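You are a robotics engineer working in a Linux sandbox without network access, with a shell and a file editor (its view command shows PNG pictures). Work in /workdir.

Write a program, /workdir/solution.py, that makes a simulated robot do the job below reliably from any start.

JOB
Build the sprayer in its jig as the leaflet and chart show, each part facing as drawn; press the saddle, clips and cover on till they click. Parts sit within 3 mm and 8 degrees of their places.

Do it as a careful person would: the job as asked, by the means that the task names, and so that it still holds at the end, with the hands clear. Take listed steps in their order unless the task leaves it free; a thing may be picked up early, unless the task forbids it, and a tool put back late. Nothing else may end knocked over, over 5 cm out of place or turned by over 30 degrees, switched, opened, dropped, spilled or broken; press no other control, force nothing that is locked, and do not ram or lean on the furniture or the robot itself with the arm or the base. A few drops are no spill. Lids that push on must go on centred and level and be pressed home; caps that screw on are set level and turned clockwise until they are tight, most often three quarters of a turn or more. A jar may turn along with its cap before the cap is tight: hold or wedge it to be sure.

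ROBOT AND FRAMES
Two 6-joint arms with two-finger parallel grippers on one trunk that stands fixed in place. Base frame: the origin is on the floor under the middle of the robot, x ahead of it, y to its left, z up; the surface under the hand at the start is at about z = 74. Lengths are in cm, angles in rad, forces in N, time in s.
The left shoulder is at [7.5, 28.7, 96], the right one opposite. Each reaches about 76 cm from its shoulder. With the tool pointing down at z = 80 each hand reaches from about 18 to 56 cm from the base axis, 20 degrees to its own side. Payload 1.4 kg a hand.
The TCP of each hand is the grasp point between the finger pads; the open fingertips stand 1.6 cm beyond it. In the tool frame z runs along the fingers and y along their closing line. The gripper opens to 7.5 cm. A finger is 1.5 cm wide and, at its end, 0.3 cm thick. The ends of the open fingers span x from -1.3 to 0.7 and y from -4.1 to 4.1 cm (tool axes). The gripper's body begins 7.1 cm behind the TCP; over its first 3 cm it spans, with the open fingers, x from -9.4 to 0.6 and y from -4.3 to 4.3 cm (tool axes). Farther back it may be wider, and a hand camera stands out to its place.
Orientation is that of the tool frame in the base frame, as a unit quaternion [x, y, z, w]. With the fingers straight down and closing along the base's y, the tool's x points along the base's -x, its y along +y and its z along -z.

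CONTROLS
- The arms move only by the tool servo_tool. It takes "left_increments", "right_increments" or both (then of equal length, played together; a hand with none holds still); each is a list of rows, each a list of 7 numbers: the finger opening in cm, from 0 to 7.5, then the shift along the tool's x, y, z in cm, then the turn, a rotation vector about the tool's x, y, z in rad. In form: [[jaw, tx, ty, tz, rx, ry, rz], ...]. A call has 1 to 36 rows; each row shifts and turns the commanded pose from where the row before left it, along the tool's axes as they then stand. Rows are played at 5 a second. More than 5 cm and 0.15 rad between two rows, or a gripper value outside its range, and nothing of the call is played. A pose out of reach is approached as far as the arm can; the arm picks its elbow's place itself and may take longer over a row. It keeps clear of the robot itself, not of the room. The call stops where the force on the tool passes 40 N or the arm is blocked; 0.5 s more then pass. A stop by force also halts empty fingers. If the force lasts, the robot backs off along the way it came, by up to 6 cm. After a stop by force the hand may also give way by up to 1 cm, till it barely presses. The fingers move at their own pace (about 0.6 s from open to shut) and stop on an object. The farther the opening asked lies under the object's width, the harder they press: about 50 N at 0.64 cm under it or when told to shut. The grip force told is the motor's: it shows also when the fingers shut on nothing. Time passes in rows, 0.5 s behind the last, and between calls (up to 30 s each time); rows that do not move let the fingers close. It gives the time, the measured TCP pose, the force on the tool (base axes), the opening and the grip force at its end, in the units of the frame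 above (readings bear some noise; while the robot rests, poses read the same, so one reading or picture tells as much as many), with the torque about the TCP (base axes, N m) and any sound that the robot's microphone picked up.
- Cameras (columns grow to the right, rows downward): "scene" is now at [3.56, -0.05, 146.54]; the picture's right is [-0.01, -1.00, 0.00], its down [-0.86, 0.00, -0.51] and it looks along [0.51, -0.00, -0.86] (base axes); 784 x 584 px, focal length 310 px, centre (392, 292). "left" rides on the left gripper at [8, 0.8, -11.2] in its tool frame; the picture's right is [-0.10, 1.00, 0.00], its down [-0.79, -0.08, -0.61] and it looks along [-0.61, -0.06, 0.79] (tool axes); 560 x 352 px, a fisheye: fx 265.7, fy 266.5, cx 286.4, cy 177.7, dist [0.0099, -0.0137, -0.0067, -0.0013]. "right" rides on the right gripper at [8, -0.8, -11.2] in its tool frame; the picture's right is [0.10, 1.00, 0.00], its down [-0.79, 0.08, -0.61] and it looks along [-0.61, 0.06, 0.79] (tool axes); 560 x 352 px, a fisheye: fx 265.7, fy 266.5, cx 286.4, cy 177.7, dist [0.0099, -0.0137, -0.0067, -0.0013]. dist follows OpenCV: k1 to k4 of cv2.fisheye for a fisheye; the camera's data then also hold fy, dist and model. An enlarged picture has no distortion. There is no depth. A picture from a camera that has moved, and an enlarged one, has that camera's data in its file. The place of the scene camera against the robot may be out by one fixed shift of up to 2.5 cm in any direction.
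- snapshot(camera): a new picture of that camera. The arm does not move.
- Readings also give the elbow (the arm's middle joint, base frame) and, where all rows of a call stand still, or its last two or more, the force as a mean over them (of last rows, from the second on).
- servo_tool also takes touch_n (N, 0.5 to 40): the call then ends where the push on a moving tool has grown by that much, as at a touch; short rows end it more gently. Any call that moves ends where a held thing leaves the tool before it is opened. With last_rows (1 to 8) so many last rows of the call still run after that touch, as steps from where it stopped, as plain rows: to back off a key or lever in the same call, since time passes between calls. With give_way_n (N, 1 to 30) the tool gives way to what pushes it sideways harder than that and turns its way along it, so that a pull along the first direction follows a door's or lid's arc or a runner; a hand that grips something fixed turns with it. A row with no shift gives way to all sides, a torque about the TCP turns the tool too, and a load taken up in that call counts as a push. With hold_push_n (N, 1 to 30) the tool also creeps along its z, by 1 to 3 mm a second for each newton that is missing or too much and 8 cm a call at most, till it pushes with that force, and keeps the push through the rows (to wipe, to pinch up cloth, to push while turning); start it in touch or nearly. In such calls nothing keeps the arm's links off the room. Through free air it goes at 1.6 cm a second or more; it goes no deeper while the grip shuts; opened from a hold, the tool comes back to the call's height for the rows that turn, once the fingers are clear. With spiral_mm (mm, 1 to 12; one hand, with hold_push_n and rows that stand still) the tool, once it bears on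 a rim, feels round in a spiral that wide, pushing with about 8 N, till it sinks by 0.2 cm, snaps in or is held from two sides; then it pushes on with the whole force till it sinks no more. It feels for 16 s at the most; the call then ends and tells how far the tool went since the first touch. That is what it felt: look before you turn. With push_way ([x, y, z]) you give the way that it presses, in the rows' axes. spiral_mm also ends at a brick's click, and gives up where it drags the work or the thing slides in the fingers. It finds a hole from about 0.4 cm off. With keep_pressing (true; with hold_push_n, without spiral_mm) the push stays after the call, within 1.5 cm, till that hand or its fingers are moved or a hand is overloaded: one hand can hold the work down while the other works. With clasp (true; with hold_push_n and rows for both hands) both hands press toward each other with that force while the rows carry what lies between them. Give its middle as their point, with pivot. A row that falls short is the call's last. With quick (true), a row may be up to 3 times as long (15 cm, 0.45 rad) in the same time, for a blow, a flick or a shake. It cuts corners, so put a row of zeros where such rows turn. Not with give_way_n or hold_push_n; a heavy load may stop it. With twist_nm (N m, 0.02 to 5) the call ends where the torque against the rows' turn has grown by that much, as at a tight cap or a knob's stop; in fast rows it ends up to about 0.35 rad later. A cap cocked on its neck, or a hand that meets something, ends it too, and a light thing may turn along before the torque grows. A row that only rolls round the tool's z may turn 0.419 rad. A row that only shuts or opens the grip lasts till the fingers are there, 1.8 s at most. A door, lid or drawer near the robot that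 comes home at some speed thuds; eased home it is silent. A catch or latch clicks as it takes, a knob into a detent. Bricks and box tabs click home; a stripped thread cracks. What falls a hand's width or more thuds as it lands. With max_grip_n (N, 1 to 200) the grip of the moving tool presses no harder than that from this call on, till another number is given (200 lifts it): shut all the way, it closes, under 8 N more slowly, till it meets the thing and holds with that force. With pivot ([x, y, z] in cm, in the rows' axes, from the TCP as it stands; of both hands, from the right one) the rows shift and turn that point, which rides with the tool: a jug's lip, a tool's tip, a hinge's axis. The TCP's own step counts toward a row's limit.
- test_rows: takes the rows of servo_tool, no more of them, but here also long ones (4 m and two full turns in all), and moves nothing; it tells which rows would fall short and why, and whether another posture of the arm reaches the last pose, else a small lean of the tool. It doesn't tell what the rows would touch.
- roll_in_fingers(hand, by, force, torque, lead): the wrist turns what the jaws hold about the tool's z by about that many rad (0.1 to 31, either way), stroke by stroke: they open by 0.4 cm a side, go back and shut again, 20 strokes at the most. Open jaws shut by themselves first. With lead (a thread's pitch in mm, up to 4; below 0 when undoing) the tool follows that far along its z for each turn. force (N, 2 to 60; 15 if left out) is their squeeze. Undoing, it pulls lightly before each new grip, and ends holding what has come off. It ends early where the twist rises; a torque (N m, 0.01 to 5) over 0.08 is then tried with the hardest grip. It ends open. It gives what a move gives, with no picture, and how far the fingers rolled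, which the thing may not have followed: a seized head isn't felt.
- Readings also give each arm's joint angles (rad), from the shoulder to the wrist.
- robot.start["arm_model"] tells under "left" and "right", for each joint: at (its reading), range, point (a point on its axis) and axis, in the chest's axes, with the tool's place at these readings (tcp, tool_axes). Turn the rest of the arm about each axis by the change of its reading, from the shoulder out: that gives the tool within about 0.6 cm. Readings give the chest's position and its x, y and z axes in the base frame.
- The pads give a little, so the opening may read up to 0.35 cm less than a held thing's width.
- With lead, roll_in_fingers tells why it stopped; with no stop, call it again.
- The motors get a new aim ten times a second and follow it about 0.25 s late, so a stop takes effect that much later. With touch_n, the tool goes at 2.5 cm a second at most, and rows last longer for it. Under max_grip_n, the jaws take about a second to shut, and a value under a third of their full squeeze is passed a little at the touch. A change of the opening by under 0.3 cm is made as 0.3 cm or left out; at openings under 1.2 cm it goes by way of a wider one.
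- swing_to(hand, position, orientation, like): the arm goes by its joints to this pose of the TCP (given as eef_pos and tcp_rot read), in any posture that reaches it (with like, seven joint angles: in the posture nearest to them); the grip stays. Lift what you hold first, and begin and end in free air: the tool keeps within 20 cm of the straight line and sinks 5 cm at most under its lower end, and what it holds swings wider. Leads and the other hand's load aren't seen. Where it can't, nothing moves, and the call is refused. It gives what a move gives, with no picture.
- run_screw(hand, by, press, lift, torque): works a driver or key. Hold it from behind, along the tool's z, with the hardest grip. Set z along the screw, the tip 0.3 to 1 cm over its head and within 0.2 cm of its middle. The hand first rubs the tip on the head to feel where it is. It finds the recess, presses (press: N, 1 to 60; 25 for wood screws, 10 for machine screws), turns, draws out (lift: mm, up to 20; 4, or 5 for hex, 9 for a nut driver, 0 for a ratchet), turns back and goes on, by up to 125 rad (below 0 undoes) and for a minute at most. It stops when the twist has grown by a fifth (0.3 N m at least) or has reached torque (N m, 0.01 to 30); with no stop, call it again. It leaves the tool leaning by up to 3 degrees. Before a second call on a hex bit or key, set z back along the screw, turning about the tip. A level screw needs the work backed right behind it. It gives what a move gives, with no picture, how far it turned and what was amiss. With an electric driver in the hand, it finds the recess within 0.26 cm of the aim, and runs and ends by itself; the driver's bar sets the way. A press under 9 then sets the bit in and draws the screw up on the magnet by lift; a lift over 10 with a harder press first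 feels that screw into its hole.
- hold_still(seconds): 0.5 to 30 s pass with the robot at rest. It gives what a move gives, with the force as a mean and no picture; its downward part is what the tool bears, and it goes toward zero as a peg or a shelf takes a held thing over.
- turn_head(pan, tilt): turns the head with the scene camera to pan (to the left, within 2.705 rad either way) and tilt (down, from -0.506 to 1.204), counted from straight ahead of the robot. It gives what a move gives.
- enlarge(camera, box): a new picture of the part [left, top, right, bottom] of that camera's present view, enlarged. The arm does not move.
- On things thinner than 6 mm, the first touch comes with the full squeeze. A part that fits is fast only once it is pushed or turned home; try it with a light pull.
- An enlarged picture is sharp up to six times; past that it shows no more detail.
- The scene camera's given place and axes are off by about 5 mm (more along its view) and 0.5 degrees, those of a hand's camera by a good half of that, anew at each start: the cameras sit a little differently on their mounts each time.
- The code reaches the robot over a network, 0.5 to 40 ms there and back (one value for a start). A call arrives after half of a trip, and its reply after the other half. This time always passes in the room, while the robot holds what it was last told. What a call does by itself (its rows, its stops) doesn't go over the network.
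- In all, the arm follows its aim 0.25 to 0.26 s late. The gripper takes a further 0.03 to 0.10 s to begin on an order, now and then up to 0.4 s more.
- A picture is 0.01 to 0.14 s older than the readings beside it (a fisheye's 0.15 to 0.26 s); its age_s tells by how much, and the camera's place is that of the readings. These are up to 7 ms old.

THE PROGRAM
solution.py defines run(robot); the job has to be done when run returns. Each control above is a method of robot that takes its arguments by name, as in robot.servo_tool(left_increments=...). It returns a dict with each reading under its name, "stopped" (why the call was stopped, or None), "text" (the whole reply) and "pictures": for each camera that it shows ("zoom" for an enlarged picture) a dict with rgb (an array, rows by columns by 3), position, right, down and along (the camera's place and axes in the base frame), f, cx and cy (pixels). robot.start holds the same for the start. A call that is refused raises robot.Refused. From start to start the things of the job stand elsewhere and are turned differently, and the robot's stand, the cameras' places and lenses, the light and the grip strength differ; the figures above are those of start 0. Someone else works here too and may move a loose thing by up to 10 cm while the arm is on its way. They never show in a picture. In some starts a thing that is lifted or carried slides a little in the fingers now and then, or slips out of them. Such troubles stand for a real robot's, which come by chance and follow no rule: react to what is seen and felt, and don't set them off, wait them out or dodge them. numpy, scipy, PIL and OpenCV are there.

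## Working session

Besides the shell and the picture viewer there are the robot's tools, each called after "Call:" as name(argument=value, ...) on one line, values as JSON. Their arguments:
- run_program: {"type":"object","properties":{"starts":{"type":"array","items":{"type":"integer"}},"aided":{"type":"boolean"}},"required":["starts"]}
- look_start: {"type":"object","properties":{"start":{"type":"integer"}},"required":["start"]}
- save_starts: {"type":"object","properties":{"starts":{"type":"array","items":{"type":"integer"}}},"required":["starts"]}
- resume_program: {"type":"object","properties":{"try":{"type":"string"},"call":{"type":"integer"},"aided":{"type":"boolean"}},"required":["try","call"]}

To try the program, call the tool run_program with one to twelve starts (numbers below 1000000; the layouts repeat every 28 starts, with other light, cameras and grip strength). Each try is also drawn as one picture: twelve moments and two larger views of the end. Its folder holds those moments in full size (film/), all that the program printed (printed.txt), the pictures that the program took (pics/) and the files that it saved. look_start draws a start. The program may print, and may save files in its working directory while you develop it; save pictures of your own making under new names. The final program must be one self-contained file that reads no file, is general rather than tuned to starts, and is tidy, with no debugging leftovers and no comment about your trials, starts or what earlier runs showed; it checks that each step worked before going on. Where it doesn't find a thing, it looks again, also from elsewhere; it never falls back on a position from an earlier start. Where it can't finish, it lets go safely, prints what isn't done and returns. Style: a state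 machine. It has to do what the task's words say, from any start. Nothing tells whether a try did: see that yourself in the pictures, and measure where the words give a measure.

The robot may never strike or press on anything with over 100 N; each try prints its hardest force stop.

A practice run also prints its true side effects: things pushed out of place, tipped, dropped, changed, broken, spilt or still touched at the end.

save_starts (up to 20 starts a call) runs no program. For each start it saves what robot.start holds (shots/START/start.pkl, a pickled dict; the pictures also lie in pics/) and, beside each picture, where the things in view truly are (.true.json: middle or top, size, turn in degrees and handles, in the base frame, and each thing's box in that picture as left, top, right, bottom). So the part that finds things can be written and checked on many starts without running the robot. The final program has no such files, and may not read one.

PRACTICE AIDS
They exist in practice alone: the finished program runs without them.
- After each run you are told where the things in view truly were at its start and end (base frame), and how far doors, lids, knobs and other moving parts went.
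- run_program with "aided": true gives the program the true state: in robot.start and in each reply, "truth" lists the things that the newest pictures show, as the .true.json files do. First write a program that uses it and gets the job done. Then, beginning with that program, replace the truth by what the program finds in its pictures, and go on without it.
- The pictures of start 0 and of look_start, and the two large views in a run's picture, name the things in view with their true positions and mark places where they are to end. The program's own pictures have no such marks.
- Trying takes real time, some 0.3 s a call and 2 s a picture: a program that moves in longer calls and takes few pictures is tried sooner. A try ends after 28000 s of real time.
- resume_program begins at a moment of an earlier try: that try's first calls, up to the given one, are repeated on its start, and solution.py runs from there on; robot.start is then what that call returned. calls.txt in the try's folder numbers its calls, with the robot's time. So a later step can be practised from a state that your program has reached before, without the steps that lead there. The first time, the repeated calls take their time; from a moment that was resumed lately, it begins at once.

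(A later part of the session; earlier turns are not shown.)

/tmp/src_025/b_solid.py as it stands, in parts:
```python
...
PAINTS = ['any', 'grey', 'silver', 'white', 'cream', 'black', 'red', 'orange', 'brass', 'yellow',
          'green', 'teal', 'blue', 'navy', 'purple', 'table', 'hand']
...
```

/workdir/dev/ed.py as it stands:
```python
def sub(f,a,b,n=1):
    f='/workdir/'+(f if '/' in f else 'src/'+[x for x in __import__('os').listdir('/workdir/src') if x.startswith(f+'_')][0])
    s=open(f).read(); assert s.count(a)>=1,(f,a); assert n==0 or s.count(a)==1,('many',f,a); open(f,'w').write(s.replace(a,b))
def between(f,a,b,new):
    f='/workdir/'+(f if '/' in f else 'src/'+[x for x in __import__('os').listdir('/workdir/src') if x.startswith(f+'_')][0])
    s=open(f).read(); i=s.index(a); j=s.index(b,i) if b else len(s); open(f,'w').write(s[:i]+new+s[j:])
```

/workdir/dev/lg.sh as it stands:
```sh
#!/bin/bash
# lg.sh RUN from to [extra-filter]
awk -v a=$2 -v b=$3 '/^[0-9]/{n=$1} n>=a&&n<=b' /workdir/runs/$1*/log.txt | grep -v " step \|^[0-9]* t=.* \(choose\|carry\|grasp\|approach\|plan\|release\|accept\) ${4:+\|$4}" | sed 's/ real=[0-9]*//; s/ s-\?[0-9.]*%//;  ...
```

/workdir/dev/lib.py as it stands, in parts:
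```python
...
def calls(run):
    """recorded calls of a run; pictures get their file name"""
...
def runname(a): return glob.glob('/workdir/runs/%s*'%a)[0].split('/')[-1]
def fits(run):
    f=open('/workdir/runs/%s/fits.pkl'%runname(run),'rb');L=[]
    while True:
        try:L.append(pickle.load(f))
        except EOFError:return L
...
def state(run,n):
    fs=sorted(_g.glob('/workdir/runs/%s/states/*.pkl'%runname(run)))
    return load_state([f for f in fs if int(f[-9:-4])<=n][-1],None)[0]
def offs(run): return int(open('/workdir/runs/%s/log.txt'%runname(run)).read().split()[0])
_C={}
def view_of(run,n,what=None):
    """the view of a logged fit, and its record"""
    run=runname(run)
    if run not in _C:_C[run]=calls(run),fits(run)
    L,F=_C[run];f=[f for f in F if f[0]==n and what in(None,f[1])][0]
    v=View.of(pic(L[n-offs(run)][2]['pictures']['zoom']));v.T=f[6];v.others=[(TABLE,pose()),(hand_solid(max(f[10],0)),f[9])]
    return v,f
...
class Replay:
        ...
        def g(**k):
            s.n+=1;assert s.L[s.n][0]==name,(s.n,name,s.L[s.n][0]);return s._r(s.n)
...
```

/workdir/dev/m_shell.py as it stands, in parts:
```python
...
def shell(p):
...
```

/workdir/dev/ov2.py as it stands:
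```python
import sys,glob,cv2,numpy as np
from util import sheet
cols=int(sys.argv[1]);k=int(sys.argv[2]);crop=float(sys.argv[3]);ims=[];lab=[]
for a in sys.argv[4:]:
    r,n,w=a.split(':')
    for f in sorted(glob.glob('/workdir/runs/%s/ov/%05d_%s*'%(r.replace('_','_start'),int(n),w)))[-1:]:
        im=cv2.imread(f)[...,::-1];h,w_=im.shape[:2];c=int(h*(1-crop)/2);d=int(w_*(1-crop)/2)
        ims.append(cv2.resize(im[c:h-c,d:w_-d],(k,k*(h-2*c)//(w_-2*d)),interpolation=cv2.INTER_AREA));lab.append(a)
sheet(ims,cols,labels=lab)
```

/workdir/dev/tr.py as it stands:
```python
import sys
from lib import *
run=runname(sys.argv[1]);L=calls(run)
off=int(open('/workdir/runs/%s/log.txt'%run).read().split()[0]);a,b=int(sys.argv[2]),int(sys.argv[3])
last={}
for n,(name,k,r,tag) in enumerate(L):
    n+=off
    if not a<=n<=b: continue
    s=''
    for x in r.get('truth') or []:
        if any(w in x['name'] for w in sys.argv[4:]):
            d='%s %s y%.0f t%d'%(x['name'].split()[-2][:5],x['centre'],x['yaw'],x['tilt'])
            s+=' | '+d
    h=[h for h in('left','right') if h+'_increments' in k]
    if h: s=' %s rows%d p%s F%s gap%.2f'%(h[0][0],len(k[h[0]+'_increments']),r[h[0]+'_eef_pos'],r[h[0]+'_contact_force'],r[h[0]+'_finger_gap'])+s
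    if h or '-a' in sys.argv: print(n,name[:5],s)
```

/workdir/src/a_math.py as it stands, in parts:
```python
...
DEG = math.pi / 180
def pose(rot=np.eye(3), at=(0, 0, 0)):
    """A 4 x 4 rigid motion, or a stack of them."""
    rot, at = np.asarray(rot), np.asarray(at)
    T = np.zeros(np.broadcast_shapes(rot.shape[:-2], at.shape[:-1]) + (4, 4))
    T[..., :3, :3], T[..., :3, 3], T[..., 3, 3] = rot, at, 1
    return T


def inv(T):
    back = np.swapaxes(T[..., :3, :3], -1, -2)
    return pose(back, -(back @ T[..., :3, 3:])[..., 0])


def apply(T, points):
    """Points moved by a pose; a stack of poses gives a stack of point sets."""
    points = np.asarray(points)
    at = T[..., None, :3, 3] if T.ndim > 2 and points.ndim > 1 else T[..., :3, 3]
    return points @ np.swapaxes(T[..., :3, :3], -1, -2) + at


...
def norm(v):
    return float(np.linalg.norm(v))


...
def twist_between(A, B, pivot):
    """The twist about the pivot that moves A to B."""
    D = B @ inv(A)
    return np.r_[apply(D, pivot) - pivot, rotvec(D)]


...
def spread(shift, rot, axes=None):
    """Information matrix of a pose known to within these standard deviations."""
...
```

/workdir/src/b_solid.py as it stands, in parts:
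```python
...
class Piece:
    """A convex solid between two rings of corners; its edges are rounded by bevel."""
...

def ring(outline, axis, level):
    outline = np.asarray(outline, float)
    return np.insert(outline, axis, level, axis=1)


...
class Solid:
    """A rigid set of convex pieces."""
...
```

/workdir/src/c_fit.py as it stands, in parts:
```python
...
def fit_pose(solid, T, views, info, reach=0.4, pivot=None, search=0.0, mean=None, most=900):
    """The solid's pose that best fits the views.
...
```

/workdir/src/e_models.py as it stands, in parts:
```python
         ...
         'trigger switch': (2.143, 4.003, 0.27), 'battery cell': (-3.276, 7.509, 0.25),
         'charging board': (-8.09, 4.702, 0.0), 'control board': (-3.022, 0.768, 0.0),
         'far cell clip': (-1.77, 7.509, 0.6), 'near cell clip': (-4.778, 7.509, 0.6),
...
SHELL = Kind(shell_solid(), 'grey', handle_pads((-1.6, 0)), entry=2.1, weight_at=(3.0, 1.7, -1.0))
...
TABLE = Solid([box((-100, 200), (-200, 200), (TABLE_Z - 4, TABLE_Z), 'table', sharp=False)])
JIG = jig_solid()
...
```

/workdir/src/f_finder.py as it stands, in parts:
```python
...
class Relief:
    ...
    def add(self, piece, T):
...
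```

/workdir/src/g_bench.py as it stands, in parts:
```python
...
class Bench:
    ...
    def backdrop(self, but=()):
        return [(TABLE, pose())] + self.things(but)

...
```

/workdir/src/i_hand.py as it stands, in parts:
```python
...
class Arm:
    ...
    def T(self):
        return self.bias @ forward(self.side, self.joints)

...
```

```bash
cd /workdir; cat src/g_bench.py; grep -n "def view_of" -A14 dev/lib.py | cut -c1-200; grep -n "def note_fit" -A16 dev/notes.py | cut -c1-220
```

```text
# ---------------------------------------------------------------- what is believed of the bench

ROBOT_FRONT, ROBOT_PLATE_Z = 19.5, 91.0


class Part:
    """One part of the sprayer: where it is, if that is known, and whether it is built in."""

    def __init__(self, name, kind):
        self.name, self.kind, self.solid = name, kind, kind.solid
        self.T, self.last_seen, self.measured = None, None, False
        self.built, self.clicked, self.stays = False, False, False
        self.failures = []

    def middle(self):
        return apply(self.T, self.solid.middle)

    def lose(self):
        self.T, self.last_seen, self.measured = None, self.last_seen if self.T is None else self.middle(), False


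class Bench:
    """The jig, the kitting boards, the parts, and what stands behind them."""

    def __init__(self):
        self.parts = [Part(name, kind) for name, kind in LEAFLET]
        self.shell = self.parts[0]
        self.jig, self.boards = None, {}
        self.scene_camera, self.ghosts = None, []
        self.top, self.walls = None, Relief().height
        self.walls[:round((ROBOT_FRONT - Relief.LOW[0]) / Relief.CELL)] = ROBOT_PLATE_Z

    def seat(self, part):
        """The pose that a part has when it is built in."""
        shell = self.shell.T if self.shell.built else self.jig @ pose(at=SHELL_IN_JIG)
        return shell @ pose(at=SEATS.get(part.name, (0, 0, 0)))

    def things(self, but=()):
        return ([(JIG, self.jig)] * (self.jig is not None) + [(KITTING_BOARDS[side], T) for side, T in self.boards.items()]
                + [(p.solid, p.T) for p in self.parts if p.T is not None and p not in but])

    def backdrop(self, but=()):
        return [(TABLE, pose())] + self.things(but)

    def relief(self, but=(), built=()):
        """The height of everything, with some parts left out and some as if they were built in."""
        relief = Relief(self.things(but) + [(p.solid, self.seat(p)) for p in built])
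        np.maximum(relief.height, self.walls, out=relief.height)
        return relief

    def ground(self):
        """What a small part can come to lie on."""
        plates = [(Solid(KITTING_BOARDS[side].pieces[:1]), T) for side, T in self.boards.items()]
        return Relief([(JIG, self.jig)] + plates + [(p.solid, p.T) for p in self.parts
                                                    if p.T is not None and (p.kind.large or p.built)])

    def on_table(self, points):
        """How far inside the table's free top each point lies."""
        index = np.rint((points[..., :2] - Relief.LOW) / Plan.CELL).astype(int)
        index = np.clip(index, 0, np.array(self.top.shape) - 1)
        return self.top[index[..., 0], index[..., 1]]

    def find_jig(self, view):
        """Finds the jig in the scene camera's view and takes it as the measure of level and height."""
        plan = Plan(view)
        fits = plan.find(JIG, TABLE_Z + PLATE, np.arange(-30, 31, 5) * DEG, np.zeros(plan.table.shape, bool),
                         [(TABLE, pose())], spread((2, 2, 1.5), (0.01, 0.01, 0.06)))
        if not fits or fits[0].score < 0.4:
            return False
        seen = fits[0].T
        jig = moved(seen, np.r_[0, 0, 0, rotvec(aligning(seen[:3, 2], EZ))], view.T[:3, 3])
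        self.jig = shifted(jig, EZ * (TABLE_Z + PLATE - jig[2, 3]))
        self.scene_camera = inv(seen) @ view.T
        return True

    def find_large(self, view):
        """Finds the loose large things and the free part of the table's top."""
        plan = Plan(view)
        self.boards = {}
        loose = [p for p in self.parts if p.kind.large and not p.built]
        for part in loose:
            part.T = None
        taken = plan.cover(np.zeros(plan.table.shape, np.uint8), JIG, self.jig)

        def best_fits(solid):
            fits = plan.find(solid, TABLE_Z - solid.lo[2], np.arange(0, 360, 6) * DEG, taken,
                             self.backdrop(), spread((1.5, 1.5, 0.3), (0.03, 0.03, 0.06)))
            return [fit._replace(T=settled(solid, fit.T, view.T[:3, 3], Relief())) for fit in fits[:1] if fit.score > 0.55]

        for part in loose[::-1]:
            for fit in best_fits(part.solid):
                part.T = fit.T
                plan.cover(taken, part.solid, fit.T)
        for _ in KITTING_BOARDS:
            options = [(fit, side) for side, solid in KITTING_BOARDS.items() if side not in self.boards for fit in best_fits(solid)]
            if options:
                fit, side = max(options, key=lambda option: option[0].score)
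                level = pose(aligning(fit.T[:3, 2], EZ) @ fit.T[:3, :3], (*fit.T[:2, 3], TABLE_Z + 0.8))
                self.boards[side] = fit_pose(KITTING_BOARDS[side], level, [view.around(level[:3, 3], 16)],
                                             spread((1, 1, 0.01), (1e-3, 1e-3, 0.03))).T
                plan.cover(taken, KITTING_BOARDS[side], fit.T)
        if self.top is None:
            self.outline(plan.table | (taken > 0), plan)

    def outline(self, free, plan):
        """Takes the free top from a map of it; what borders on it at the back is kept clear of."""
        free = cv2.morphologyEx(free.astype(np.uint8), cv2.MORPH_CLOSE, np.ones((5, 5)))
        free = cv2.morphologyEx(free, cv2.MORPH_OPEN, np.ones((7, 7)))
        edge = max(cv2.findContours(free, cv2.RETR_EXTERNAL, cv2.CHAIN_APPROX_SIMPLE)[0], key=cv2.contourArea)
        free = cv2.drawContours(np.zeros_like(free), [edge], -1, 1, cv2.FILLED)
        free = cv2.morphologyEx(free, cv2.MORPH_CLOSE, np.ones((17, 17)))
        inside, outside = (cv2.distanceTransform(mask, cv2.DIST_L2, 3) * plan.CELL for mask in (free, 1 - free))
        behind = outside * (plan.x[:, None] > 55)
        self.top = inside - outside - 10 * behind
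        walls = (TABLE_Z + np.minimum(4 * behind, 30)).astype(np.float32)
        self.walls = np.maximum(self.walls, cv2.resize(walls, self.walls.shape[::-1]))

    def find_small(self, view, parts):
        """Looks for these lost small parts in a view, on the table and then along its edge."""
        view.others = self.backdrop()
        slots = {kind: self.boards[side] @ pose(at=place) for kind, (side, place) in SLOTS.items() if side in self.boards}
        for where in (lambda points: self.on_table(points) > 0, lambda points: abs(self.on_table(points) + 1) < 1.5):
            parts = [part for part in parts if part.T is None]
            known = [(p.solid, p.T) for p in self.parts if p.T is not None and not p.kind.large]
            found = find_parts([part.kind for part in parts], view, self.ground(), where, known, self.ghosts, slots)
            for part, seen in zip(parts, found):
                part.T = seen and seen.T

    def survey(self, view):
        """Finds the loose things in the scene camera's view; parts that are still where they were are kept."""
        view.T = self.jig @ self.scene_camera
        self.find_large(view)
        small = [p for p in self.parts if not p.kind.large and not p.built and not p.measured]
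        for part in small:
            if part.T is not None:
                close = view.around(part.T[:3, 3], 2 * part.kind.reach + 1)
                close.others = self.backdrop([part])
                if fit_pose(part.solid, part.T, [close], spread(0.4, 0.03), 0.3, search=0.8, most=300).score < 0.5:
                    part.lose()
        self.find_small(view, [part for part in small if part.T is None])

    def in_shell(self, part):
        """Whether a part lies in or on the shell in the jig."""
        if part is self.shell or not self.shell.built:
            return False
        return Relief([(SHELL.solid, self.shell.T)]).under(part.T[:3, 3], 0.2) > TABLE_Z and part.T[2, 3] > TABLE_Z + 2.5
93:def view_of(run,n,what=None):
94-    """the view of a logged fit, and its record"""
95-    run=runname(run)
96-    if run not in _C:_C[run]=calls(run),fits(run)
97-    L,F=_C[run];f=[f for f in F if f[0]==n and what in(None,f[1])][0]
98-    v=View.of(pic(L[n-offs(run)][2]['pictures']['zoom']));v.T=f[6];v.others=[(TABLE,pose()),(hand_solid(max(f[10],0)),f[9])]
99-    return v,f
100-def scene_of(run,k=0):
101-    L=calls(runname(run));tiles=[r['pictures']['zoom'] for n,a,r,t in L[1:] if n=='enlarge' and a['camera']=='scene'][8*k:8*k+8];tiles=[pic(t) for t in tiles]
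102-    v=View.of(dict(tiles[0],rgb=np.vstack([np.hstack([t['rgb'] for t in tiles[:4]]),np.hstack([t['rgb'] for t in tiles[4:8]])])))
103-    v.T=View.of(pic([r['pictures']['scene'] for n,a,r,t in L[1:] if n=='snapshot'][k])).T
104-    return v
105-class Replay:
106-    """a robot that gives the recorded replies in their order"""
107-    class Refused(Exception): pass
66:def note_fit(job, what, view, part, A, B, score, solid=None, count=None, quiet=0):
67-    solid = solid or part.solid
68-    if B is None: note(what, 'NONE'); _save('%05d_%s' % (job.robot.n, what), _draw(view, [])); return
69-    if part is not None and not part.kind.large: B = part.kind.nearest_twin(B, A)
70-    H = job.arm.T; d = twist_between(A, B, H[:3, 3] if solid.radius > 8 else A[:3, 3])
71-    if what == 'held': d = np.r_[d[:3] @ H[:3, :3], d[3:] @ H[:3, :3]]
72-    if not quiet: note(job.robot.n, what, score, d[:3], (d[3:] / DEG).round(1), '' if count is None else 'n%d' % count, 's%.1f%%' % (100 * _SIZE[0]))
73-    with open('fits.pkl', 'ab') as f: _pk.dump((job.robot.n, what, job.part.name, A, B, score, view.T, view.f, view.centre, H, job.arm.gap, job.arm.side, _SIZE[0], job.arm.joints, job.arm.bias), f)
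74-    _save('%05d_%s' % (job.robot.n, what), _draw(view, [(solid, B, (255, 0, 255)), (*view.others[-1], (0, 255, 255))]))
75-def note_bench(job, view):
76-    b = job.bench
77-    note('survey: jig', b.jig[:2, 3], 'boards', list(b.boards), 'missing', [p.name for p in b.parts if p.T is None])
78-    view.others = []
79-    _save('%05d_survey' % job.robot.n, cv2.resize(_draw(view, [(s, T, (255, 0, 255)) for s, T in b.things()]), None, fx=.6, fy=.6, interpolation=cv2.INTER_AREA))
80-def _desc(side, T):
81-    q, s = inverse(side, T)
82-    return '%s t%.0f az%.0f r%.0f sl%.1f' % (_fmt(T[:3, 3]), angle_between(T[:3, 2], -EZ) / DEG, math.atan2(T[1, 2], T[0, 2]) / DEG, abs(math.asin(T[2, 1])) / DEG, s)
```

```bash
cd /workdir/dev; cat > e2.py <<'E'
from ed import *
sub('b','''

def ring(outline''','''
    def placed(self, T):
        return Piece(*np.split(apply(T, self.corners), 2), PAINTS[self.paint], self.bevel, self.sharp)


def ring(outline''')
sub('g','''    def ground(self):''','''    def work(self):
        """The jig with all that is built in it, as one solid in the jig's frame."""
        return Solid(JIG.pieces + [piece.placed(inv(self.jig) @ p.T) for p in self.parts if p.built for piece in p.solid.pieces])

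    def ground(self):''')
E
python3 e2.py; cat > a1.py <<'E'
from lib import *
import lib,sys,re
rng=np.random.default_rng(0)
for run in sys.argv[1:]:
    F=fits(run);seen=set();L=calls(run);o=offs(run)
    st={}
    for l in open('/workdir/runs/%s/log.txt'%runname(run)):
        if re.match(r'\d',l): h=l.split(None,4);cur=h[3]
        m=re.match(r' +(\d+) base',l)
        if m: st[int(m[1])]=cur
    for i,f in enumerate(F):
        if f[1]!='base' or f[0] in seen or st[f[0]] not in('align','insert'): continue
        seen.add(f[0]);best=max(g[5] for g in F if g[0]==f[0] and g[1]=='base' and norm(g[3]-f[3])<1e-6)
        if best>0.5 and rng.random()>0.25: continue
        j=state(run,f[0]);b=j.bench
        if not b.shell.built: continue
        held=[g for g in F[:i] if g[1]=='held'][-1];T=held[4]
        views=[view_of(run,f[0],'base')[0]]
        first=held[0]==f[0]-1
        if first: views.append(view_of(run,held[0],'held')[0])
        R=[];t0=time.time()
        W=b.work()
        for solid,base in((SHELL.solid,b.shell.T),(W,b.jig)):
            for v in views: v.others=[t for t in (b.backdrop([j.part]) if solid is not W else [(TABLE,pose())]+[(p.solid,p.T) for p in b.parts if p.T is not None and not p.built and p is not j.part]) if t[0] is not solid]+[v.others[-1] if v.others[-1][0] is not j.part.solid else v.others[-2],(j.part.solid,T)]
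            doubt=0.35 if first or best<.37 else .12
            fit=fit_pose(solid,base,views,spread(doubt,doubt/30),0.25,f[9][:3,3],1.5*doubt)
            R.append((fit.score,fit.count,twist_between(base,fit.T,T[:3,3])))
        print(run[-9:],f[0],f[2][-12:],'F' if first else '-','%.2f %.2f'%(R[0][0],R[1][0]),R[0][2][:3].round(2),(R[1][2]-R[0][2])[:3].round(2),((R[1][2]-R[0][2])[3:]/DEG).round(1))
    lib._C.clear()
E
python3 a1.py 029_start40 027_start13 > /tmp/o1 & python3 a1.py 029_start0 027_start12 > /tmp/o2; wait; cat /tmp/o1 /tmp/o2
```

```text
9_start40 157 water pump F 0.85 0.85 [ 0.53  0.01 -0.04] [ 0.  0. -0.] [-0.  0. -0.]
9_start40 232 pump motor - 0.86 0.78 [ 0.01 -0.01 -0.02] [-0.  0.  0.] [-0. -0.  0.]
9_start40 259 inlet valve F 0.48 0.47 [ 0.32 -0.03 -0.  ] [0.01 0.   0.  ] [-0.1  0.1  0.1]
9_start40 271 inlet valve - 0.76 0.70 [ 0.03 -0.    0.12] [-0. -0.  0.] [0.  0.1 0. ]
9_start40 305 nline filter F 0.79 0.69 [ 0.28 -0.16  0.01] [ 0.    0.   -0.01] [0.  0.2 0.1]
9_start40 348 brass jet F 0.28 0.57 [0.33 0.01 0.33] [-0.02 -0.56 -0.27] [-1.1 -0.1 -0.2]
9_start40 353 brass jet - 0.46 0.58 [ 0.33 -0.51 -0.05] [ 0.03 -0.13 -0.05] [-0.9  0.6 -0.6]
9_start40 360 brass jet - 0.33 0.59 [ 0.4  -0.18 -0.1 ] [-0.14 -0.48 -0.19] [-1.   0.6 -0.4]
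7_start13 207 water pump F 0.56 0.56 [-0.03  0.09 -0.08] [ 0.03  0.01 -0.02] [-0.2 -0.2  0. ]
7_start13 346 inlet valve - 0.70 0.63 [-0.15 -0.12  0.12] [ 0.01 -0.   -0.  ] [0. 0. 0.]
7_start13 422 brass jet - 0.63 0.60 [ 0.46 -0.14  0.14] [-0.01  0.   -0.04] [ 0.4 -0.5  0. ]
7_start13 431 brass jet - 0.61 0.59 [ 0.38 -0.12  0.06] [-0.01  0.   -0.04] [ 0.3 -0.6 -0. ]
7_start13 598 battery cell - 0.82 0.80 [-0.02 -0.03 -0.08] [ 0.01 -0.04 -0.03] [-0.1  0.  -0. ]
7_start13 627 arging board - 0.70 0.62 [ 0.04 -0.03  0.02] [-0.    0.01 -0.02] [-0.  -0.2 -0.1]
7_start13 660 ontrol board - 0.75 0.67 [ 0.03 -0.05  0.03] [ 0.01  0.01 -0.02] [ 0.  -0.1 -0. ]
7_start13 759 ar cell clip F 0.65 0.55 [0.13 0.02 0.18] [-0.06 -0.01  0.02] [-0.   0.2  0.1]
7_start13 774 ar cell clip - 0.88 0.59 [ 0.08 -0.05 -0.04] [-0.09 -0.03  0.01] [-0.   0.  -0.1]
7_start13 857 ar cell clip - 0.73 0.52 [-0.01 -0.05 -0.05] [-0.07 -0.03  0.01] [-0.1 -0.1 -0.2]
7_start13 921 motor saddle F 0.71 0.53 [ 0.   -0.13 -0.12] [ 0.01 -0.01 -0.  ] [0.  0.1 0. ]
7_start13 938 motor saddle - 0.87 0.67 [-0.01 -0.11 -0.09] [ 0. -0. -0.] [ 0.  -0.   0.1]
7_start13 1005 vented cover - 0.35 0.36 [ 0.12 -0.13  0.14] [ 0.1   0.1  -0.05] [0.1 0.1 0. ]
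7_start13 1011 vented cover - 0.34 0.39 [-0.03 -0.08  0.05] [ 0.06  0.1  -0.08] [-0.  -0.5  0.1]
7_start13 1028 vented cover - 0.44 0.48 [-0.   -0.01  0.15] [-0.04  0.02 -0.21] [ 0.4 -0.2  0.1]
29_start0 101 water pump F 0.80 0.79 [ 0.15 -0.03 -0.02] [ 0.  0. -0.] [-0.  0. -0.]
29_start0 221 inlet valve - 0.58 0.52 [-0.14 -0.05  0.04] [-0.01  0.    0.  ] [-0.   0.1  0. ]
29_start0 256 nline filter - 0.58 0.57 [-0.01  0.06  0.07] [ 0. -0.  0.] [ 0.1 -0.  -0. ]
29_start0 297 brass jet F 0.66 0.65 [ 0.12 -0.   -0.2 ] [-0.02  0.    0.01] [-0.1 -0.1 -0. ]
29_start0 339 lamp board - 0.66 0.63 [ 0.    0.01 -0.02] [ 0.11 -0.04 -0.11] [-0.4 -0.1 -0.1]
29_start0 358 lamp board F 0.71 0.66 [ 0.18  0.07 -0.08] [-0.01  0.01  0.01] [-0.1 -0.1 -0. ]
29_start0 471 battery cell - 0.74 0.64 [-0.07 -0.03 -0.09] [ 0. -0.  0.] [-0.   0.  -0.1]
29_start0 702 ar cell clip F 0.65 0.61 [ 0.2   0.05 -0.05] [ 0.02  0.01 -0.02] [-0.2  0.1 -0.1]
29_start0 710 ar cell clip - 0.66 0.53 [0.06 0.07 0.02] [ 0.02  0.   -0.01] [-0.1  0.1 -0. ]
29_start0 770 motor saddle - 0.60 0.49 [0.02 0.01 0.03] [ 0.   -0.03 -0.04] [ 0.1  0.1 -0.1]
29_start0 786 motor saddle - 0.62 0.50 [ 0.01 -0.13  0.01] [ 0.   -0.    0.01] [-0. -0. -0.]
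29_start0 810 motor saddle - 0.60 0.48 [-0.03 -0.03 -0.04] [ 0.   -0.    0.01] [-0.  -0.  -0.1]
29_start0 845 motor saddle - 0.68 0.46 [ 0.04  0.08 -0.05] [-0.    0.   -0.01] [-0.   0.1 -0. ]
29_start0 882 motor saddle F 0.66 0.63 [ 0.04 -0.24 -0.09] [-0.01 -0.01 -0.  ] [ 0.2 -0.   0. ]
29_start0 893 motor saddle - 0.61 0.51 [-0.09 -0.06 -0.07] [ 0.   -0.    0.01] [-0.  -0.1  0. ]
29_start0 943 vented cover - 0.44 0.36 [ 0.05 -0.06 -0.06] [ 0.06  0.09 -0.05] [ 0.  -0.1  0.5]
29_start0 947 vented cover - 0.42 0.41 [ 0.   -0.14  0.11] [ 0.08  0.1  -0.07] [-0.  -0.1  0.7]
29_start0 953 vented cover - 0.39 0.43 [ 0.07  0.02 -0.18] [-0.02 -0.04  0.05] [-0.1  0.1 -0.1]
29_start0 966 vented cover - 0.44 0.39 [-0.07 -0.17  0.09] [ 0.1   0.01 -0.07] [0.2 0.3 0.1]
29_start0 974 vented cover - 0.42 0.40 [ 0.02 -0.15  0.01] [ 0.02  0.04 -0.02] [-0.2 -0.1  0.2]
29_start0 989 vented cover - 0.52 0.53 [-0.03  0.05  0.08] [0.06 0.03 0.02] [-0.  -0.   0.3]
7_start12 163 water pump F 0.88 0.88 [ 0.4  -0.04 -0.03] [ 0.  0. -0.] [-0.  0. -0.]
7_start12 181 water pump - 0.81 0.79 [ 0.11 -0.05  0.12] [ 0.  0. -0.] [-0.  0. -0.]
7_start12 307 nline filter - 0.66 0.69 [ 0.43 -0.29 -0.06] [-0.03  0.01  0.03] [0.2 0.  0.2]
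7_start12 370 brass jet - 0.15 0.21 [-0.22 -0.39  0.27] [ 0.03 -0.07 -0.53] [ 0.3  0.8 -2.2]
7_start12 376 brass jet - 0.12 0.20 [-0.33 -0.36  0.24] [ 0.35 -0.05 -0.62] [-0.3  0.2 -0.7]
7_start12 386 brass jet - 0.32 0.19 [-0.03 -0.24  0.24] [0.01 0.21 0.16] [-0.1 -0.6  0. ]
7_start12 398 brass jet - 0.34 0.24 [ 0.03 -0.02  0.19] [-0.02 -0.29  0.1 ] [ 0.  -0.1 -0. ]
7_start12 410 brass jet - 0.35 0.23 [-0.01  0.08  0.02] [-0.05 -0.01  0.22] [ 0.1 -0.6 -0.1]
7_start12 422 brass jet - 0.36 0.21 [ 0.06 -0.07 -0.13] [ 0.04 -0.09  0.19] [-0.6  0.3  0.1]
7_start12 436 brass jet - 0.31 0.22 [-0.09  0.03 -0.17] [-0.03  0.06  0.11] [-0.2 -0.3 -0.1]
7_start12 516 brass jet - 0.37 0.55 [ 0.19  0.15 -0.01] [0.07 0.03 0.07] [ 0.2 -0.3  0.1]
```

```bash
cd /workdir/dev; ./lg.sh 029_start0 930 1000 | head -70; awk '/^9[4-9][0-9] /{p=1} p' ../runs/029_start0/log.txt | grep step | head -20; python3 tr.py 029_start0 946 990 jet shell cover | cut -c1-200 | grep '|'
```

```text
 gap 1.45 1.51 F [-4.3 .9 .9]
 941 held .8 [-.012 .046 -.049] [.7 .2 .1] n425
942 t=1330 align vented cover
 943 held .67 [-.001 -.003 .001] [-.1 -.1 -.0] n423
 943 base .45 [.059 -.024 -.059] [0 .1 -.8] n219
 943 base .43 [.064 -.017 -.062] [-.1 .1 -.9] n212
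 943 base .69 [.09 .02 -.05] [.2 .1 .2] n155
 align [.28 .05 -.82] [.42 -.2 .15]
 947 held .66 [.001 .001 -.001] [0 0 -.000] n424
 947 base .36 [.1 -.06 .01] [.1 0 -.2] n177
 align [-.02 -.01 .12] [.09 -.06 -.15]
947 t=1334 insert vented cover
 push [.04 .01 .93] [-5.0 -3.6 3.0]
 push [.06 .03 .94] [1.3 .4 5.7]
 953 held .68 [.001 .001 .005] [0 -.1 -.0] n414
 953 base .39 [.07 .02 -.18] [.1 0 -.1] n165
 inserted rise .0 [-.01 .01 1.12]
 push [.03 .01 1.16] [2.4 .5 2.4]
 push [.01 0 1.12] [-1.4 -.9 5.2]
 966 held .63 [.003 -.004 -.015] [0 .1 -.1] n421
 966 base .32 [-.003 -.040 .018] [.0 -.1 -.1] n184
 inserted rise .0 [.22 -.01 1.14]
 push [-.04 .01 1.18] [-.8 -1.2 3.4]
 push [-.03 -.01 1.14] [-2.1 -1.3 3.5]
 974 held .71 [-.006 -.001 .018] [-.1 -.1 .0] n411
 974 base .42 [.03 -.14 .01] [.0 .1 -.3] n155
 inserted rise .0 [-.27 .14 1.11]
 push [-.08 -.05 .3] [-.2 .0 3.2]
 push [-.08 -.06 .27] [1.5 1.7 4.2]
 989 held .74 [.003 -.002 -.007] [-.1 -.1 -.1] n411
 989 base .52 [-.030 .055 .086] [.2 0 -.3] n82
 inserted rise .0 [-.05 .05 .19]
 released 2.35 [.041 -.045 .041]
 TRUTH vented cover [.2 -.03 .21] yaw 1 tilt 0
993 t=1394 check vented cover
 994 base .46 [.07 -.18 .46] [1.0 .2 .5] n99
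 994 base .49 [.3 -.26 .52] [1.5 -.2 .6] n93
 994 base .61 [.09 .11 .28] [-.3 -.2 .5] n286
 996 base .69 [-.18 -.03 .08] [.2 -.1 .8] n105
 996 placed0 .73 [-.09 -.12 .15] [.2 -.6 .3] n859
 CHECK vented cover .18 .71
996 t=1400 press vented cover
 press right [52.36 -3.05 81.76] t20 az45 r0 sl2.9
 998 base .33 [.18 .08 .06] [-.3 .1 -.1] n55
 998 base .34 [-.4 .95 1.09] [1.1 1.2 1.4] n126
 998 base .59 [.063 -.015 .074] [0 -.7 -1.1] n172
 touch [-.060 .009 .003] [1.8 .0 2.0]
 push [-.12 -.01 1.6] [5.2 2.2 4.7] 0
 REPLY 1415.4 None ['heard'] ['heard: snap']
 push [-.56 -.33 .56] [-.3 -.1 26.2] 1
 TRUTH vented cover [.2 -.03 .11] yaw 1 tilt 0
      step [0.03 0.04 1.07] [-0.20 0.00 1.80]
      step [0.04 0.03 1.05] [0.40 0.90 2.90]
      step [0.06 0.03 1.02] [1.60 1.80 3.10]
      step [0.05 0.03 1.43] [-0.90 0.50 -0.30]
      step [0.04 0.03 1.25] [3.00 1.50 2.40]
      step [0.05 0.03 1.23] [1.70 1.50 4.10]
      step [0.04 0.06 1.22] [0.60 0.20 2.60]
      step [-0.01 0.05 1.24] [1.10 0.10 2.60]
      step [-0.01 0.03 1.23] [0.60 0.80 3.30]
      step [-0.03 -0.04 0.68] [-2.50 -2.30 -0.30]
      step [-0.08 -0.07 0.38] [-0.40 -1.30 1.40]
      step [-0.06 -0.04 0.38] [-1.90 -1.50 0.90]
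      step [-0.06 -0.04 0.37] [-1.00 -0.50 1.90]
946 servo  r rows2 p[49.59, -1.46, 81.59] F[2.1, 2.0, -1.5] gap1.45 | lower [50.9, -3.1, 77.3] y-91 t0 | brass [56.6, -12.9, 77.9] y-91 t23 | vente [50.8, -2.9, 80.6] y-90 t0
948 servo  r rows5 p[49.63, -1.48, 81.27] F[-0.2, 0.0, 1.8] gap1.45 | lower [50.9, -3.1, 77.3] y-91 t0 | brass [56.6, -12.9, 77.9] y-91 t23 | vente [50.8, -3.0, 80.3] y-90 t0
949 servo  r rows5 p[49.65, -1.5, 81.24] F[0.4, 0.9, 2.9] gap1.45 | lower [50.9, -3.1, 77.3] y-91 t0 | brass [56.6, -12.9, 77.9] y-91 t23 | vente [50.8, -3.0, 80.3] y-90 t0
950 servo  r rows5 p[49.64, -1.45, 81.23] F[1.6, 1.8, 3.1] gap1.45 | lower [50.9, -3.1, 77.3] y-91 t0 | brass [56.6, -12.9, 77.9] y-91 t23 | vente [50.9, -3.0, 80.3] y-90 t1
951 servo  r rows3 p[49.56, -1.39, 81.13] F[-5.0, -3.6, 3.0] gap1.45 | lower [50.9, -3.1, 77.3] y-91 t0 | brass [56.6, -12.9, 77.9] y-91 t23 | vente [50.9, -3.0, 80.3] y-90 t1
952 servo  r rows3 p[49.63, -1.44, 81.14] F[1.3, 0.4, 5.7] gap1.45 | lower [50.9, -3.1, 77.3] y-91 t0 | brass [56.6, -12.9, 77.9] y-91 t23 | vente [50.9, -3.0, 80.3] y-90 t0
954 servo  r rows4 p[49.66, -1.48, 81.21] F[-2.8, -2.9, -0.6] gap1.45 | lower [50.9, -3.1, 77.3] y-91 t0 | brass [56.6, -12.9, 77.9] y-91 t23 | vente [50.9, -2.9, 80.3] y-90 t0
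955 servo  r rows6 p[49.73, -1.41, 81.62] F[-1.2, -0.8, -1.0] gap1.45 | lower [50.9, -3.1, 77.3] y-91 t0 | brass [56.6, -12.9, 77.9] y-91 t23 | vente [51.0, -2.9, 80.6] y-90 t0
956 servo  r rows2 p[49.96, -1.47, 81.64] F[-1.3, 0.3, -1.1] gap1.45 | lower [50.9, -3.1, 77.3] y-91 t0 | brass [56.6, -12.9, 77.9] y-91 t23 | vente [51.2, -3.0, 80.6] y-90 t1
957 servo  r rows2 p[49.92, -1.46, 81.64] F[0.1, 0.1, -0.3] gap1.45 | lower [50.9, -3.1, 77.3] y-91 t0 | brass [56.6, -12.9, 77.9] y-91 t23 | vente [51.1, -2.9, 80.6] y-90 t1
958 servo  r rows2 p[49.8, -1.44, 81.63] F[-1.9, -0.6, -0.7] gap1.45 | lower [50.9, -3.1, 77.3] y-91 t0 | brass [56.6, -12.9, 77.9] y-91 t23 | vente [51.0, -3.0, 80.6] y-90 t0
959 servo  r rows5 p[49.89, -1.37, 81.45] F[-1.2, -1.4, -0.3] gap1.45 | lower [50.9, -3.1, 77.3] y-91 t0 | brass [56.6, -12.9, 77.9] y-91 t23 | vente [51.1, -2.8, 80.5] y-90 t0
960 servo  r rows2 p[49.94, -1.48, 81.45] F[-0.9, 0.5, -0.3] gap1.45 | lower [50.9, -3.1, 77.3] y-91 t0 | brass [56.6, -12.9, 77.9] y-91 t23 | vente [51.1, -2.9, 80.5] y-90 t0
961 servo  r rows5 p[49.83, -1.3, 81.27] F[3.0, 1.5, 2.4] gap1.45 | lower [50.9, -3.1, 77.3] y-91 t0 | brass [56.6, -12.9, 77.9] y-91 t23 | vente [51.1, -2.9, 80.3] y-90 t0
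962 servo  r rows5 p[49.83, -1.3, 81.25] F[1.7, 1.5, 4.1] gap1.45 | lower [50.9, -3.1, 77.3] y-91 t0 | brass [56.6, -12.9, 77.9] y-91 t23 | vente [51.1, -2.9, 80.3] y-90 t0
963 servo  r rows5 p[49.82, -1.28, 81.24] F[0.6, 0.2, 2.6] gap1.45 | lower [50.9, -3.1, 77.3] y-91 t0 | brass [56.6, -12.9, 77.9] y-91 t23 | vente [51.1, -2.9, 80.3] y-90 t0
964 servo  r rows3 p[49.81, -1.32, 81.18] F[2.4, 0.5, 2.4] gap1.45 | lower [50.9, -3.1, 77.3] y-91 t0 | brass [56.6, -12.9, 77.9] y-91 t23 | vente [51.1, -2.9, 80.3] y-90 t0
965 servo  r rows3 p[49.79, -1.34, 81.15] F[-1.4, -0.9, 5.2] gap1.45 | lower [50.9, -3.1, 77.3] y-91 t0 | brass [56.7, -12.9, 77.9] y-91 t23 | vente [51.1, -2.9, 80.3] y-90 t0
967 servo  r rows4 p[49.79, -1.27, 81.24] F[0.2, -0.5, 2.0] gap1.45 | lower [50.9, -3.1, 77.3] y-91 t0 | brass [56.7, -12.9, 77.9] y-91 t23 | vente [51.1, -2.9, 80.3] y-90 t1
968 servo  r rows6 p[49.82, -1.36, 81.59] F[-0.4, -0.9, -0.9] gap1.45 | lower [50.9, -3.1, 77.3] y-91 t0 | brass [56.7, -12.9, 77.9] y-91 t23 | vente [51.1, -2.9, 80.6] y-90 t0
969 servo  r rows2 p[49.33, -1.25, 81.34] F[2.2, 1.1, -0.2] gap1.45 | lower [50.9, -3.1, 77.3] y-91 t0 | brass [56.7, -12.9, 77.9] y-91 t23 | vente [50.6, -2.9, 80.3] y-90 t0
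970 servo  r rows6 p[49.33, -1.25, 81.25] F[1.1, 0.1, 2.6] gap1.45 | lower [50.9, -3.1, 77.3] y-91 t0 | brass [56.7, -12.9, 77.9] y-91 t23 | vente [50.6, -2.9, 80.3] y-90 t0
971 servo  r rows5 p[49.43, -1.43, 81.23] F[0.6, 0.8, 3.3] gap1.45 | lower [50.9, -3.1, 77.3] y-91 t0 | brass [56.7, -12.9, 77.9] y-91 t23 | vente [50.7, -2.9, 80.3] y-90 t0
972 servo  r rows3 p[49.31, -1.31, 81.18] F[-0.8, -1.2, 3.4] gap1.45 | lower [50.9, -3.1, 77.3] y-91 t0 | brass [56.7, -12.9, 77.9] y-91 t23 | vente [50.7, -2.9, 80.3] y-90 t0
973 servo  r rows3 p[49.41, -1.48, 81.15] F[-2.1, -1.3, 3.5] gap1.45 | lower [50.9, -3.1, 77.3] y-91 t0 | brass [56.7, -12.9, 77.9] y-91 t23 | vente [50.7, -2.9, 80.3] y-90 t0
975 servo  r rows4 p[49.47, -1.42, 81.3] F[6.1, 4.5, 1.7] gap1.45 | lower [50.9, -3.1, 77.3] y-91 t0 | brass [56.7, -12.9, 77.9] y-91 t23 | vente [50.7, -2.9, 80.3] y-90 t0
976 servo  r rows6 p[49.55, -1.43, 81.85] F[5.6, 3.7, -1.9] gap1.45 | lower [50.9, -3.1, 77.3] y-91 t0 | brass [56.7, -12.9, 77.9] y-91 t23 | vente [50.7, -2.9, 80.8] y-90 t1
977 servo  r rows2 p[49.76, -1.42, 82.02] F[3.1, 2.3, -0.4] gap1.45 | lower [50.9, -3.1, 77.3] y-91 t0 | brass [56.7, -12.9, 77.9] y-91 t23 | vente [50.9, -2.9, 81.0] y-90 t1
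978 servo  r rows2 p[49.7, -1.32, 81.68] F[2.4, 0.4, 0.4] gap1.45 | lower [50.9, -3.1, 77.3] y-91 t0 | brass [56.7, -12.9, 77.9] y-91 t23 | vente [50.9, -2.8, 80.7] y-90 t0
979 servo  r rows2 p[49.64, -1.54, 81.48] F[0.8, 0.7, 0.4] gap1.45 | lower [50.9, -3.1, 77.3] y-91 t0 | brass [56.7, -12.9, 77.9] y-91 t23 | vente [50.8, -3.0, 80.5] y-90 t0
980 servo  r rows2 p[49.86, -1.33, 81.59] F[4.4, 5.0, -0.8] gap1.45 | lower [50.9, -3.1, 77.3] y-91 t0 | brass [56.7, -12.9, 77.9] y-91 t23 | vente [51.0, -2.8, 80.6] y-90 t0
981 servo  r rows2 p[49.6, -1.44, 81.46] F[1.2, 0.6, -0.4] gap1.45 | lower [50.9, -3.1, 77.3] y-91 t0 | brass [56.7, -12.9, 77.9] y-91 t23 | vente [50.8, -3.0, 80.5] y-90 t1
982 servo  r rows5 p[49.4, -1.45, 80.77] F[0.7, 0.5, 0.3] gap1.45 | lower [50.9, -3.1, 77.3] y-90 t0 | brass [56.7, -12.9, 77.9] y-91 t23 | vente [50.7, -3.1, 79.8] y-90 t1
983 servo  r rows2 p[49.55, -1.33, 80.71] F[-2.5, -2.3, -0.3] gap1.45 | lower [50.8, -3.1, 77.3] y-91 t0 | brass [56.5, -12.9, 77.9] y-91 t20 | vente [50.9, -3.0, 79.8] y-90 t0
984 servo  r rows5 p[49.51, -1.37, 80.4] F[-0.4, -1.3, 1.4] gap1.45 | lower [50.8, -3.0, 77.3] y-91 t0 | brass [56.8, -12.8, 77.9] y-79 t21 | vente [50.8, -3.0, 79.5] y-90 t0
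985 servo  r rows5 p[49.61, -1.47, 80.41] F[-1.9, -1.5, 0.9] gap1.45 | lower [50.8, -3.0, 77.3] y-91 t0 | brass [56.8, -12.8, 77.9] y-79 t21 | vente [50.8, -3.0, 79.5] y-90 t0
986 servo  r rows5 p[49.62, -1.47, 80.4] F[-1.0, -0.5, 1.9] gap1.45 | lower [50.8, -3.0, 77.3] y-91 t0 | brass [56.8, -12.8, 77.9] y-79 t21 | vente [50.8, -3.0, 79.5] y-90 t0
987 servo  r rows3 p[49.61, -1.5, 80.33] F[-0.2, 0.0, 3.2] gap1.45 | lower [50.8, -3.0, 77.3] y-91 t0 | brass [56.8, -12.8, 77.9] y-79 t21 | vente [50.8, -3.0, 79.5] y-90 t0
988 servo  r rows3 p[49.62, -1.51, 80.29] F[1.5, 1.7, 4.2] gap1.45 | lower [50.8, -3.0, 77.3] y-91 t0 | brass [56.8, -12.8, 77.9] y-79 t21 | vente [50.8, -3.0, 79.5] y-90 t0
990 servo  r rows4 p[49.65, -1.55, 80.36] F[-5.3, -3.3, 2.0] gap1.45 | lower [50.8, -3.0, 77.3] y-91 t0 | brass [56.8, -12.8, 77.9] y-78 t21 | vente [50.9, -3.0, 79.5] y-90 t0
```

```bash
cd /workdir/dev; python3 ov2.py 2 640 1 029_0:947:base 029_0:953:base  029_0:953:held 029_0:966:held
```

```text
(no output)
```

View /tmp/a.png

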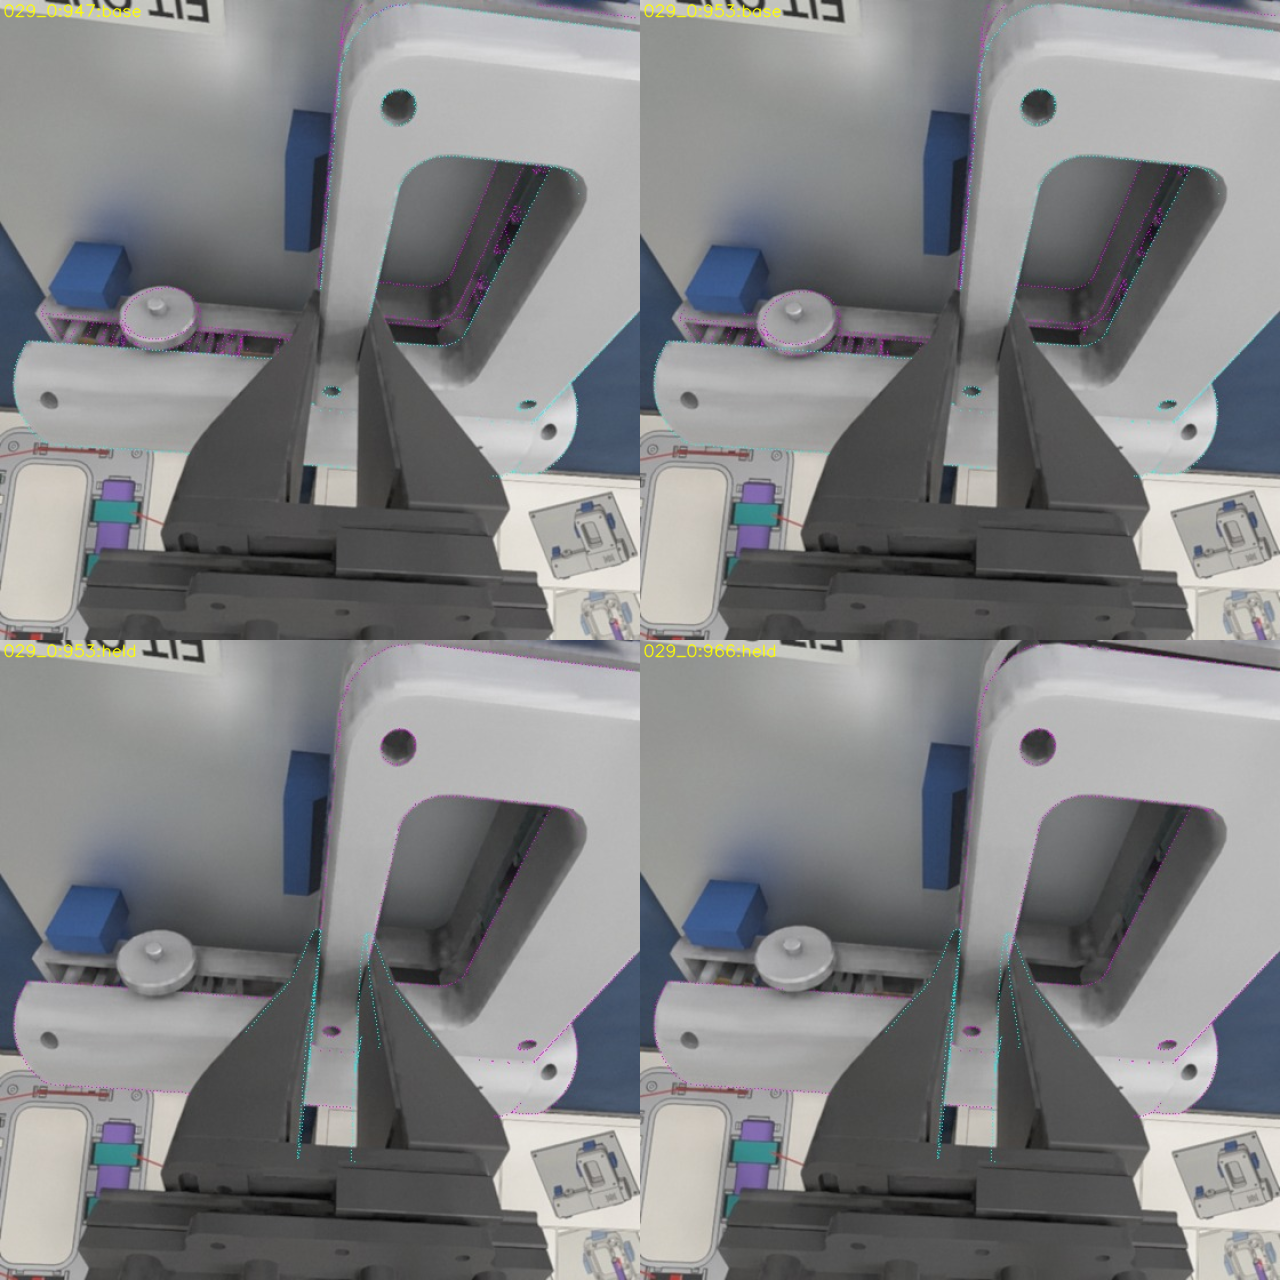

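```bash
cd /workdir/dev; cat > a2.py <<'E'
from lib import *
import lib,sys,re
for run in sys.argv[1:]:
    F=fits(run);seen=set()
    st={}
    for l in open('/workdir/runs/%s/log.txt'%runname(run)):
        if re.match(r'\d',l): h=l.split(None,4);cur=h[3]
        m=re.match(r' +(\d+) base',l)
        if m: st[int(m[1])]=cur
    out=[]
    for i,f in enumerate(F):
        if f[1]!='base' or f[0] in seen or st[f[0]]!='check' or f[2] not in('water pump','control board','motor saddle'): continue
        seen.add(f[0])
        j=state(run,f[0]);b=j.bench
        views=[view_of(run,f[0],'base')[0]];hand=views[0].others[-1]
        R=[]
        for solid,base in((SHELL.solid,b.shell.T),(JIG,b.jig)):
            views[0].others=[t for t in b.backdrop() if t[0] is not solid]+[hand]
            if solid is JIG: views[0].T=base0@inv(R[0].T)@views[0].T
            fit=fit_pose(solid,base,views,spread(.35,.012) if solid is not JIG else spread((.2,.2,.02),(.001,.001,.01)),0.25,b.shell.T[:3,3],.5);base0=base
            R.append(fit)
        d=twist_between(R[1].T,b.jig,b.shell.T[:3,3])
        out.append('%s[%.2f %.2f %.1f n%d]'%(f[2][0],d[0],d[1],d[5]/DEG,R[1].count))
    print(run[-9:],' '.join(out[:2]+out[2:][-5:]).replace('0.','.'))
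    lib._C.clear()
E
python3 a2.py 029_start40 027_start13 029_start15 029_start18 > /tmp/o1 & python3 a2.py 029_start0 027_start7 029_start19 029_start34 > /tmp/o2; wait; cat /tmp/o1 /tmp/o2; for r in ../runs/029_* ../runs/027_*; do echo -n "$(basename $r):"; awk '/^[0-9]/{s=$4" "$5} s=="insert vented"&&/inserted/{n++} END{printf "%d ",n}' $r/log.txt; done
```

```text
9_start40 w[-.16 .05 -.1 n143] w[-.12 .12 -.1 n353]
7_start13 w[-.08 .01 .2 n295] w[-.04 .06 .3 n357] c[-.08 -.05 -.4 n232] m[.14 -.00 -.1 n339] m[.11 -.03 -.4 n261] m[.10 -.06 -.3 n258] m[.12 -.02 -.3 n422]
9_start15 w[-.02 -.03 -.2 n139] w[-.02 .02 -.6 n271] m[-.06 .14 .8 n265] m[-.14 .06 .4 n172] m[-.10 .14 .4 n261] m[-.04 -.02 -.1 n187] m[-.06 .16 .8 n243]
9_start18 w[-.13 .05 .1 n193] w[-.10 .12 -.0 n309] c[-.04 .04 .3 n198] m[.04 .10 -.4 n277] m[.08 .13 -.4 n220] m[.03 .11 -.4 n208] m[.07 .13 -.4 n330]
29_start0 w[-.08 .08 .4 n184] w[-.04 .11 .3 n333] c[-.08 -.02 .5 n180] m[-.09 -.04 -.8 n343] m[-.10 -.09 -.7 n254] m[-.02 -.04 -.9 n214] m[.01 -.01 -1.0 n379]
27_start7 w[-.02 -.03 .1 n248] w[.02 .00 .0 n397] c[.06 -.05 -.3 n230] m[-.01 .03 -.8 n355] m[-.02 -.04 -.8 n302] m[-.07 -.05 -.9 n264] m[-.02 -.02 -.9 n439]
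9_start19 w[-.02 .01 .2 n318] w[-.01 .06 .3 n239] m[.04 -.05 -.5 n184] m[.05 .01 -.4 n232] m[.09 .05 -.5 n434] m[.04 .00 -.5 n199] m[.09 .05 -.4 n407]
9_start34 w[-.00 .04 .4 n279] w[.03 .08 .3 n383] c[-.03 -.02 -.0 n180] m[.12 -.00 -.6 n347] m[.10 -.04 -.7 n322] m[.10 -.05 -.5 n279] m[.10 -.03 -.7 n425]
029_start0:4 029_start15:1 029_start17:0 029_start18:2 029_start19:1 029_start32:1 029_start34:1 029_start40:0 029_start42:1 027_start11:1 027_start12:0 027_start13:1 027_start14:0 027_start4:0 027_start5:1 027_start6:0 027_start7:1 027_start8:1 
```

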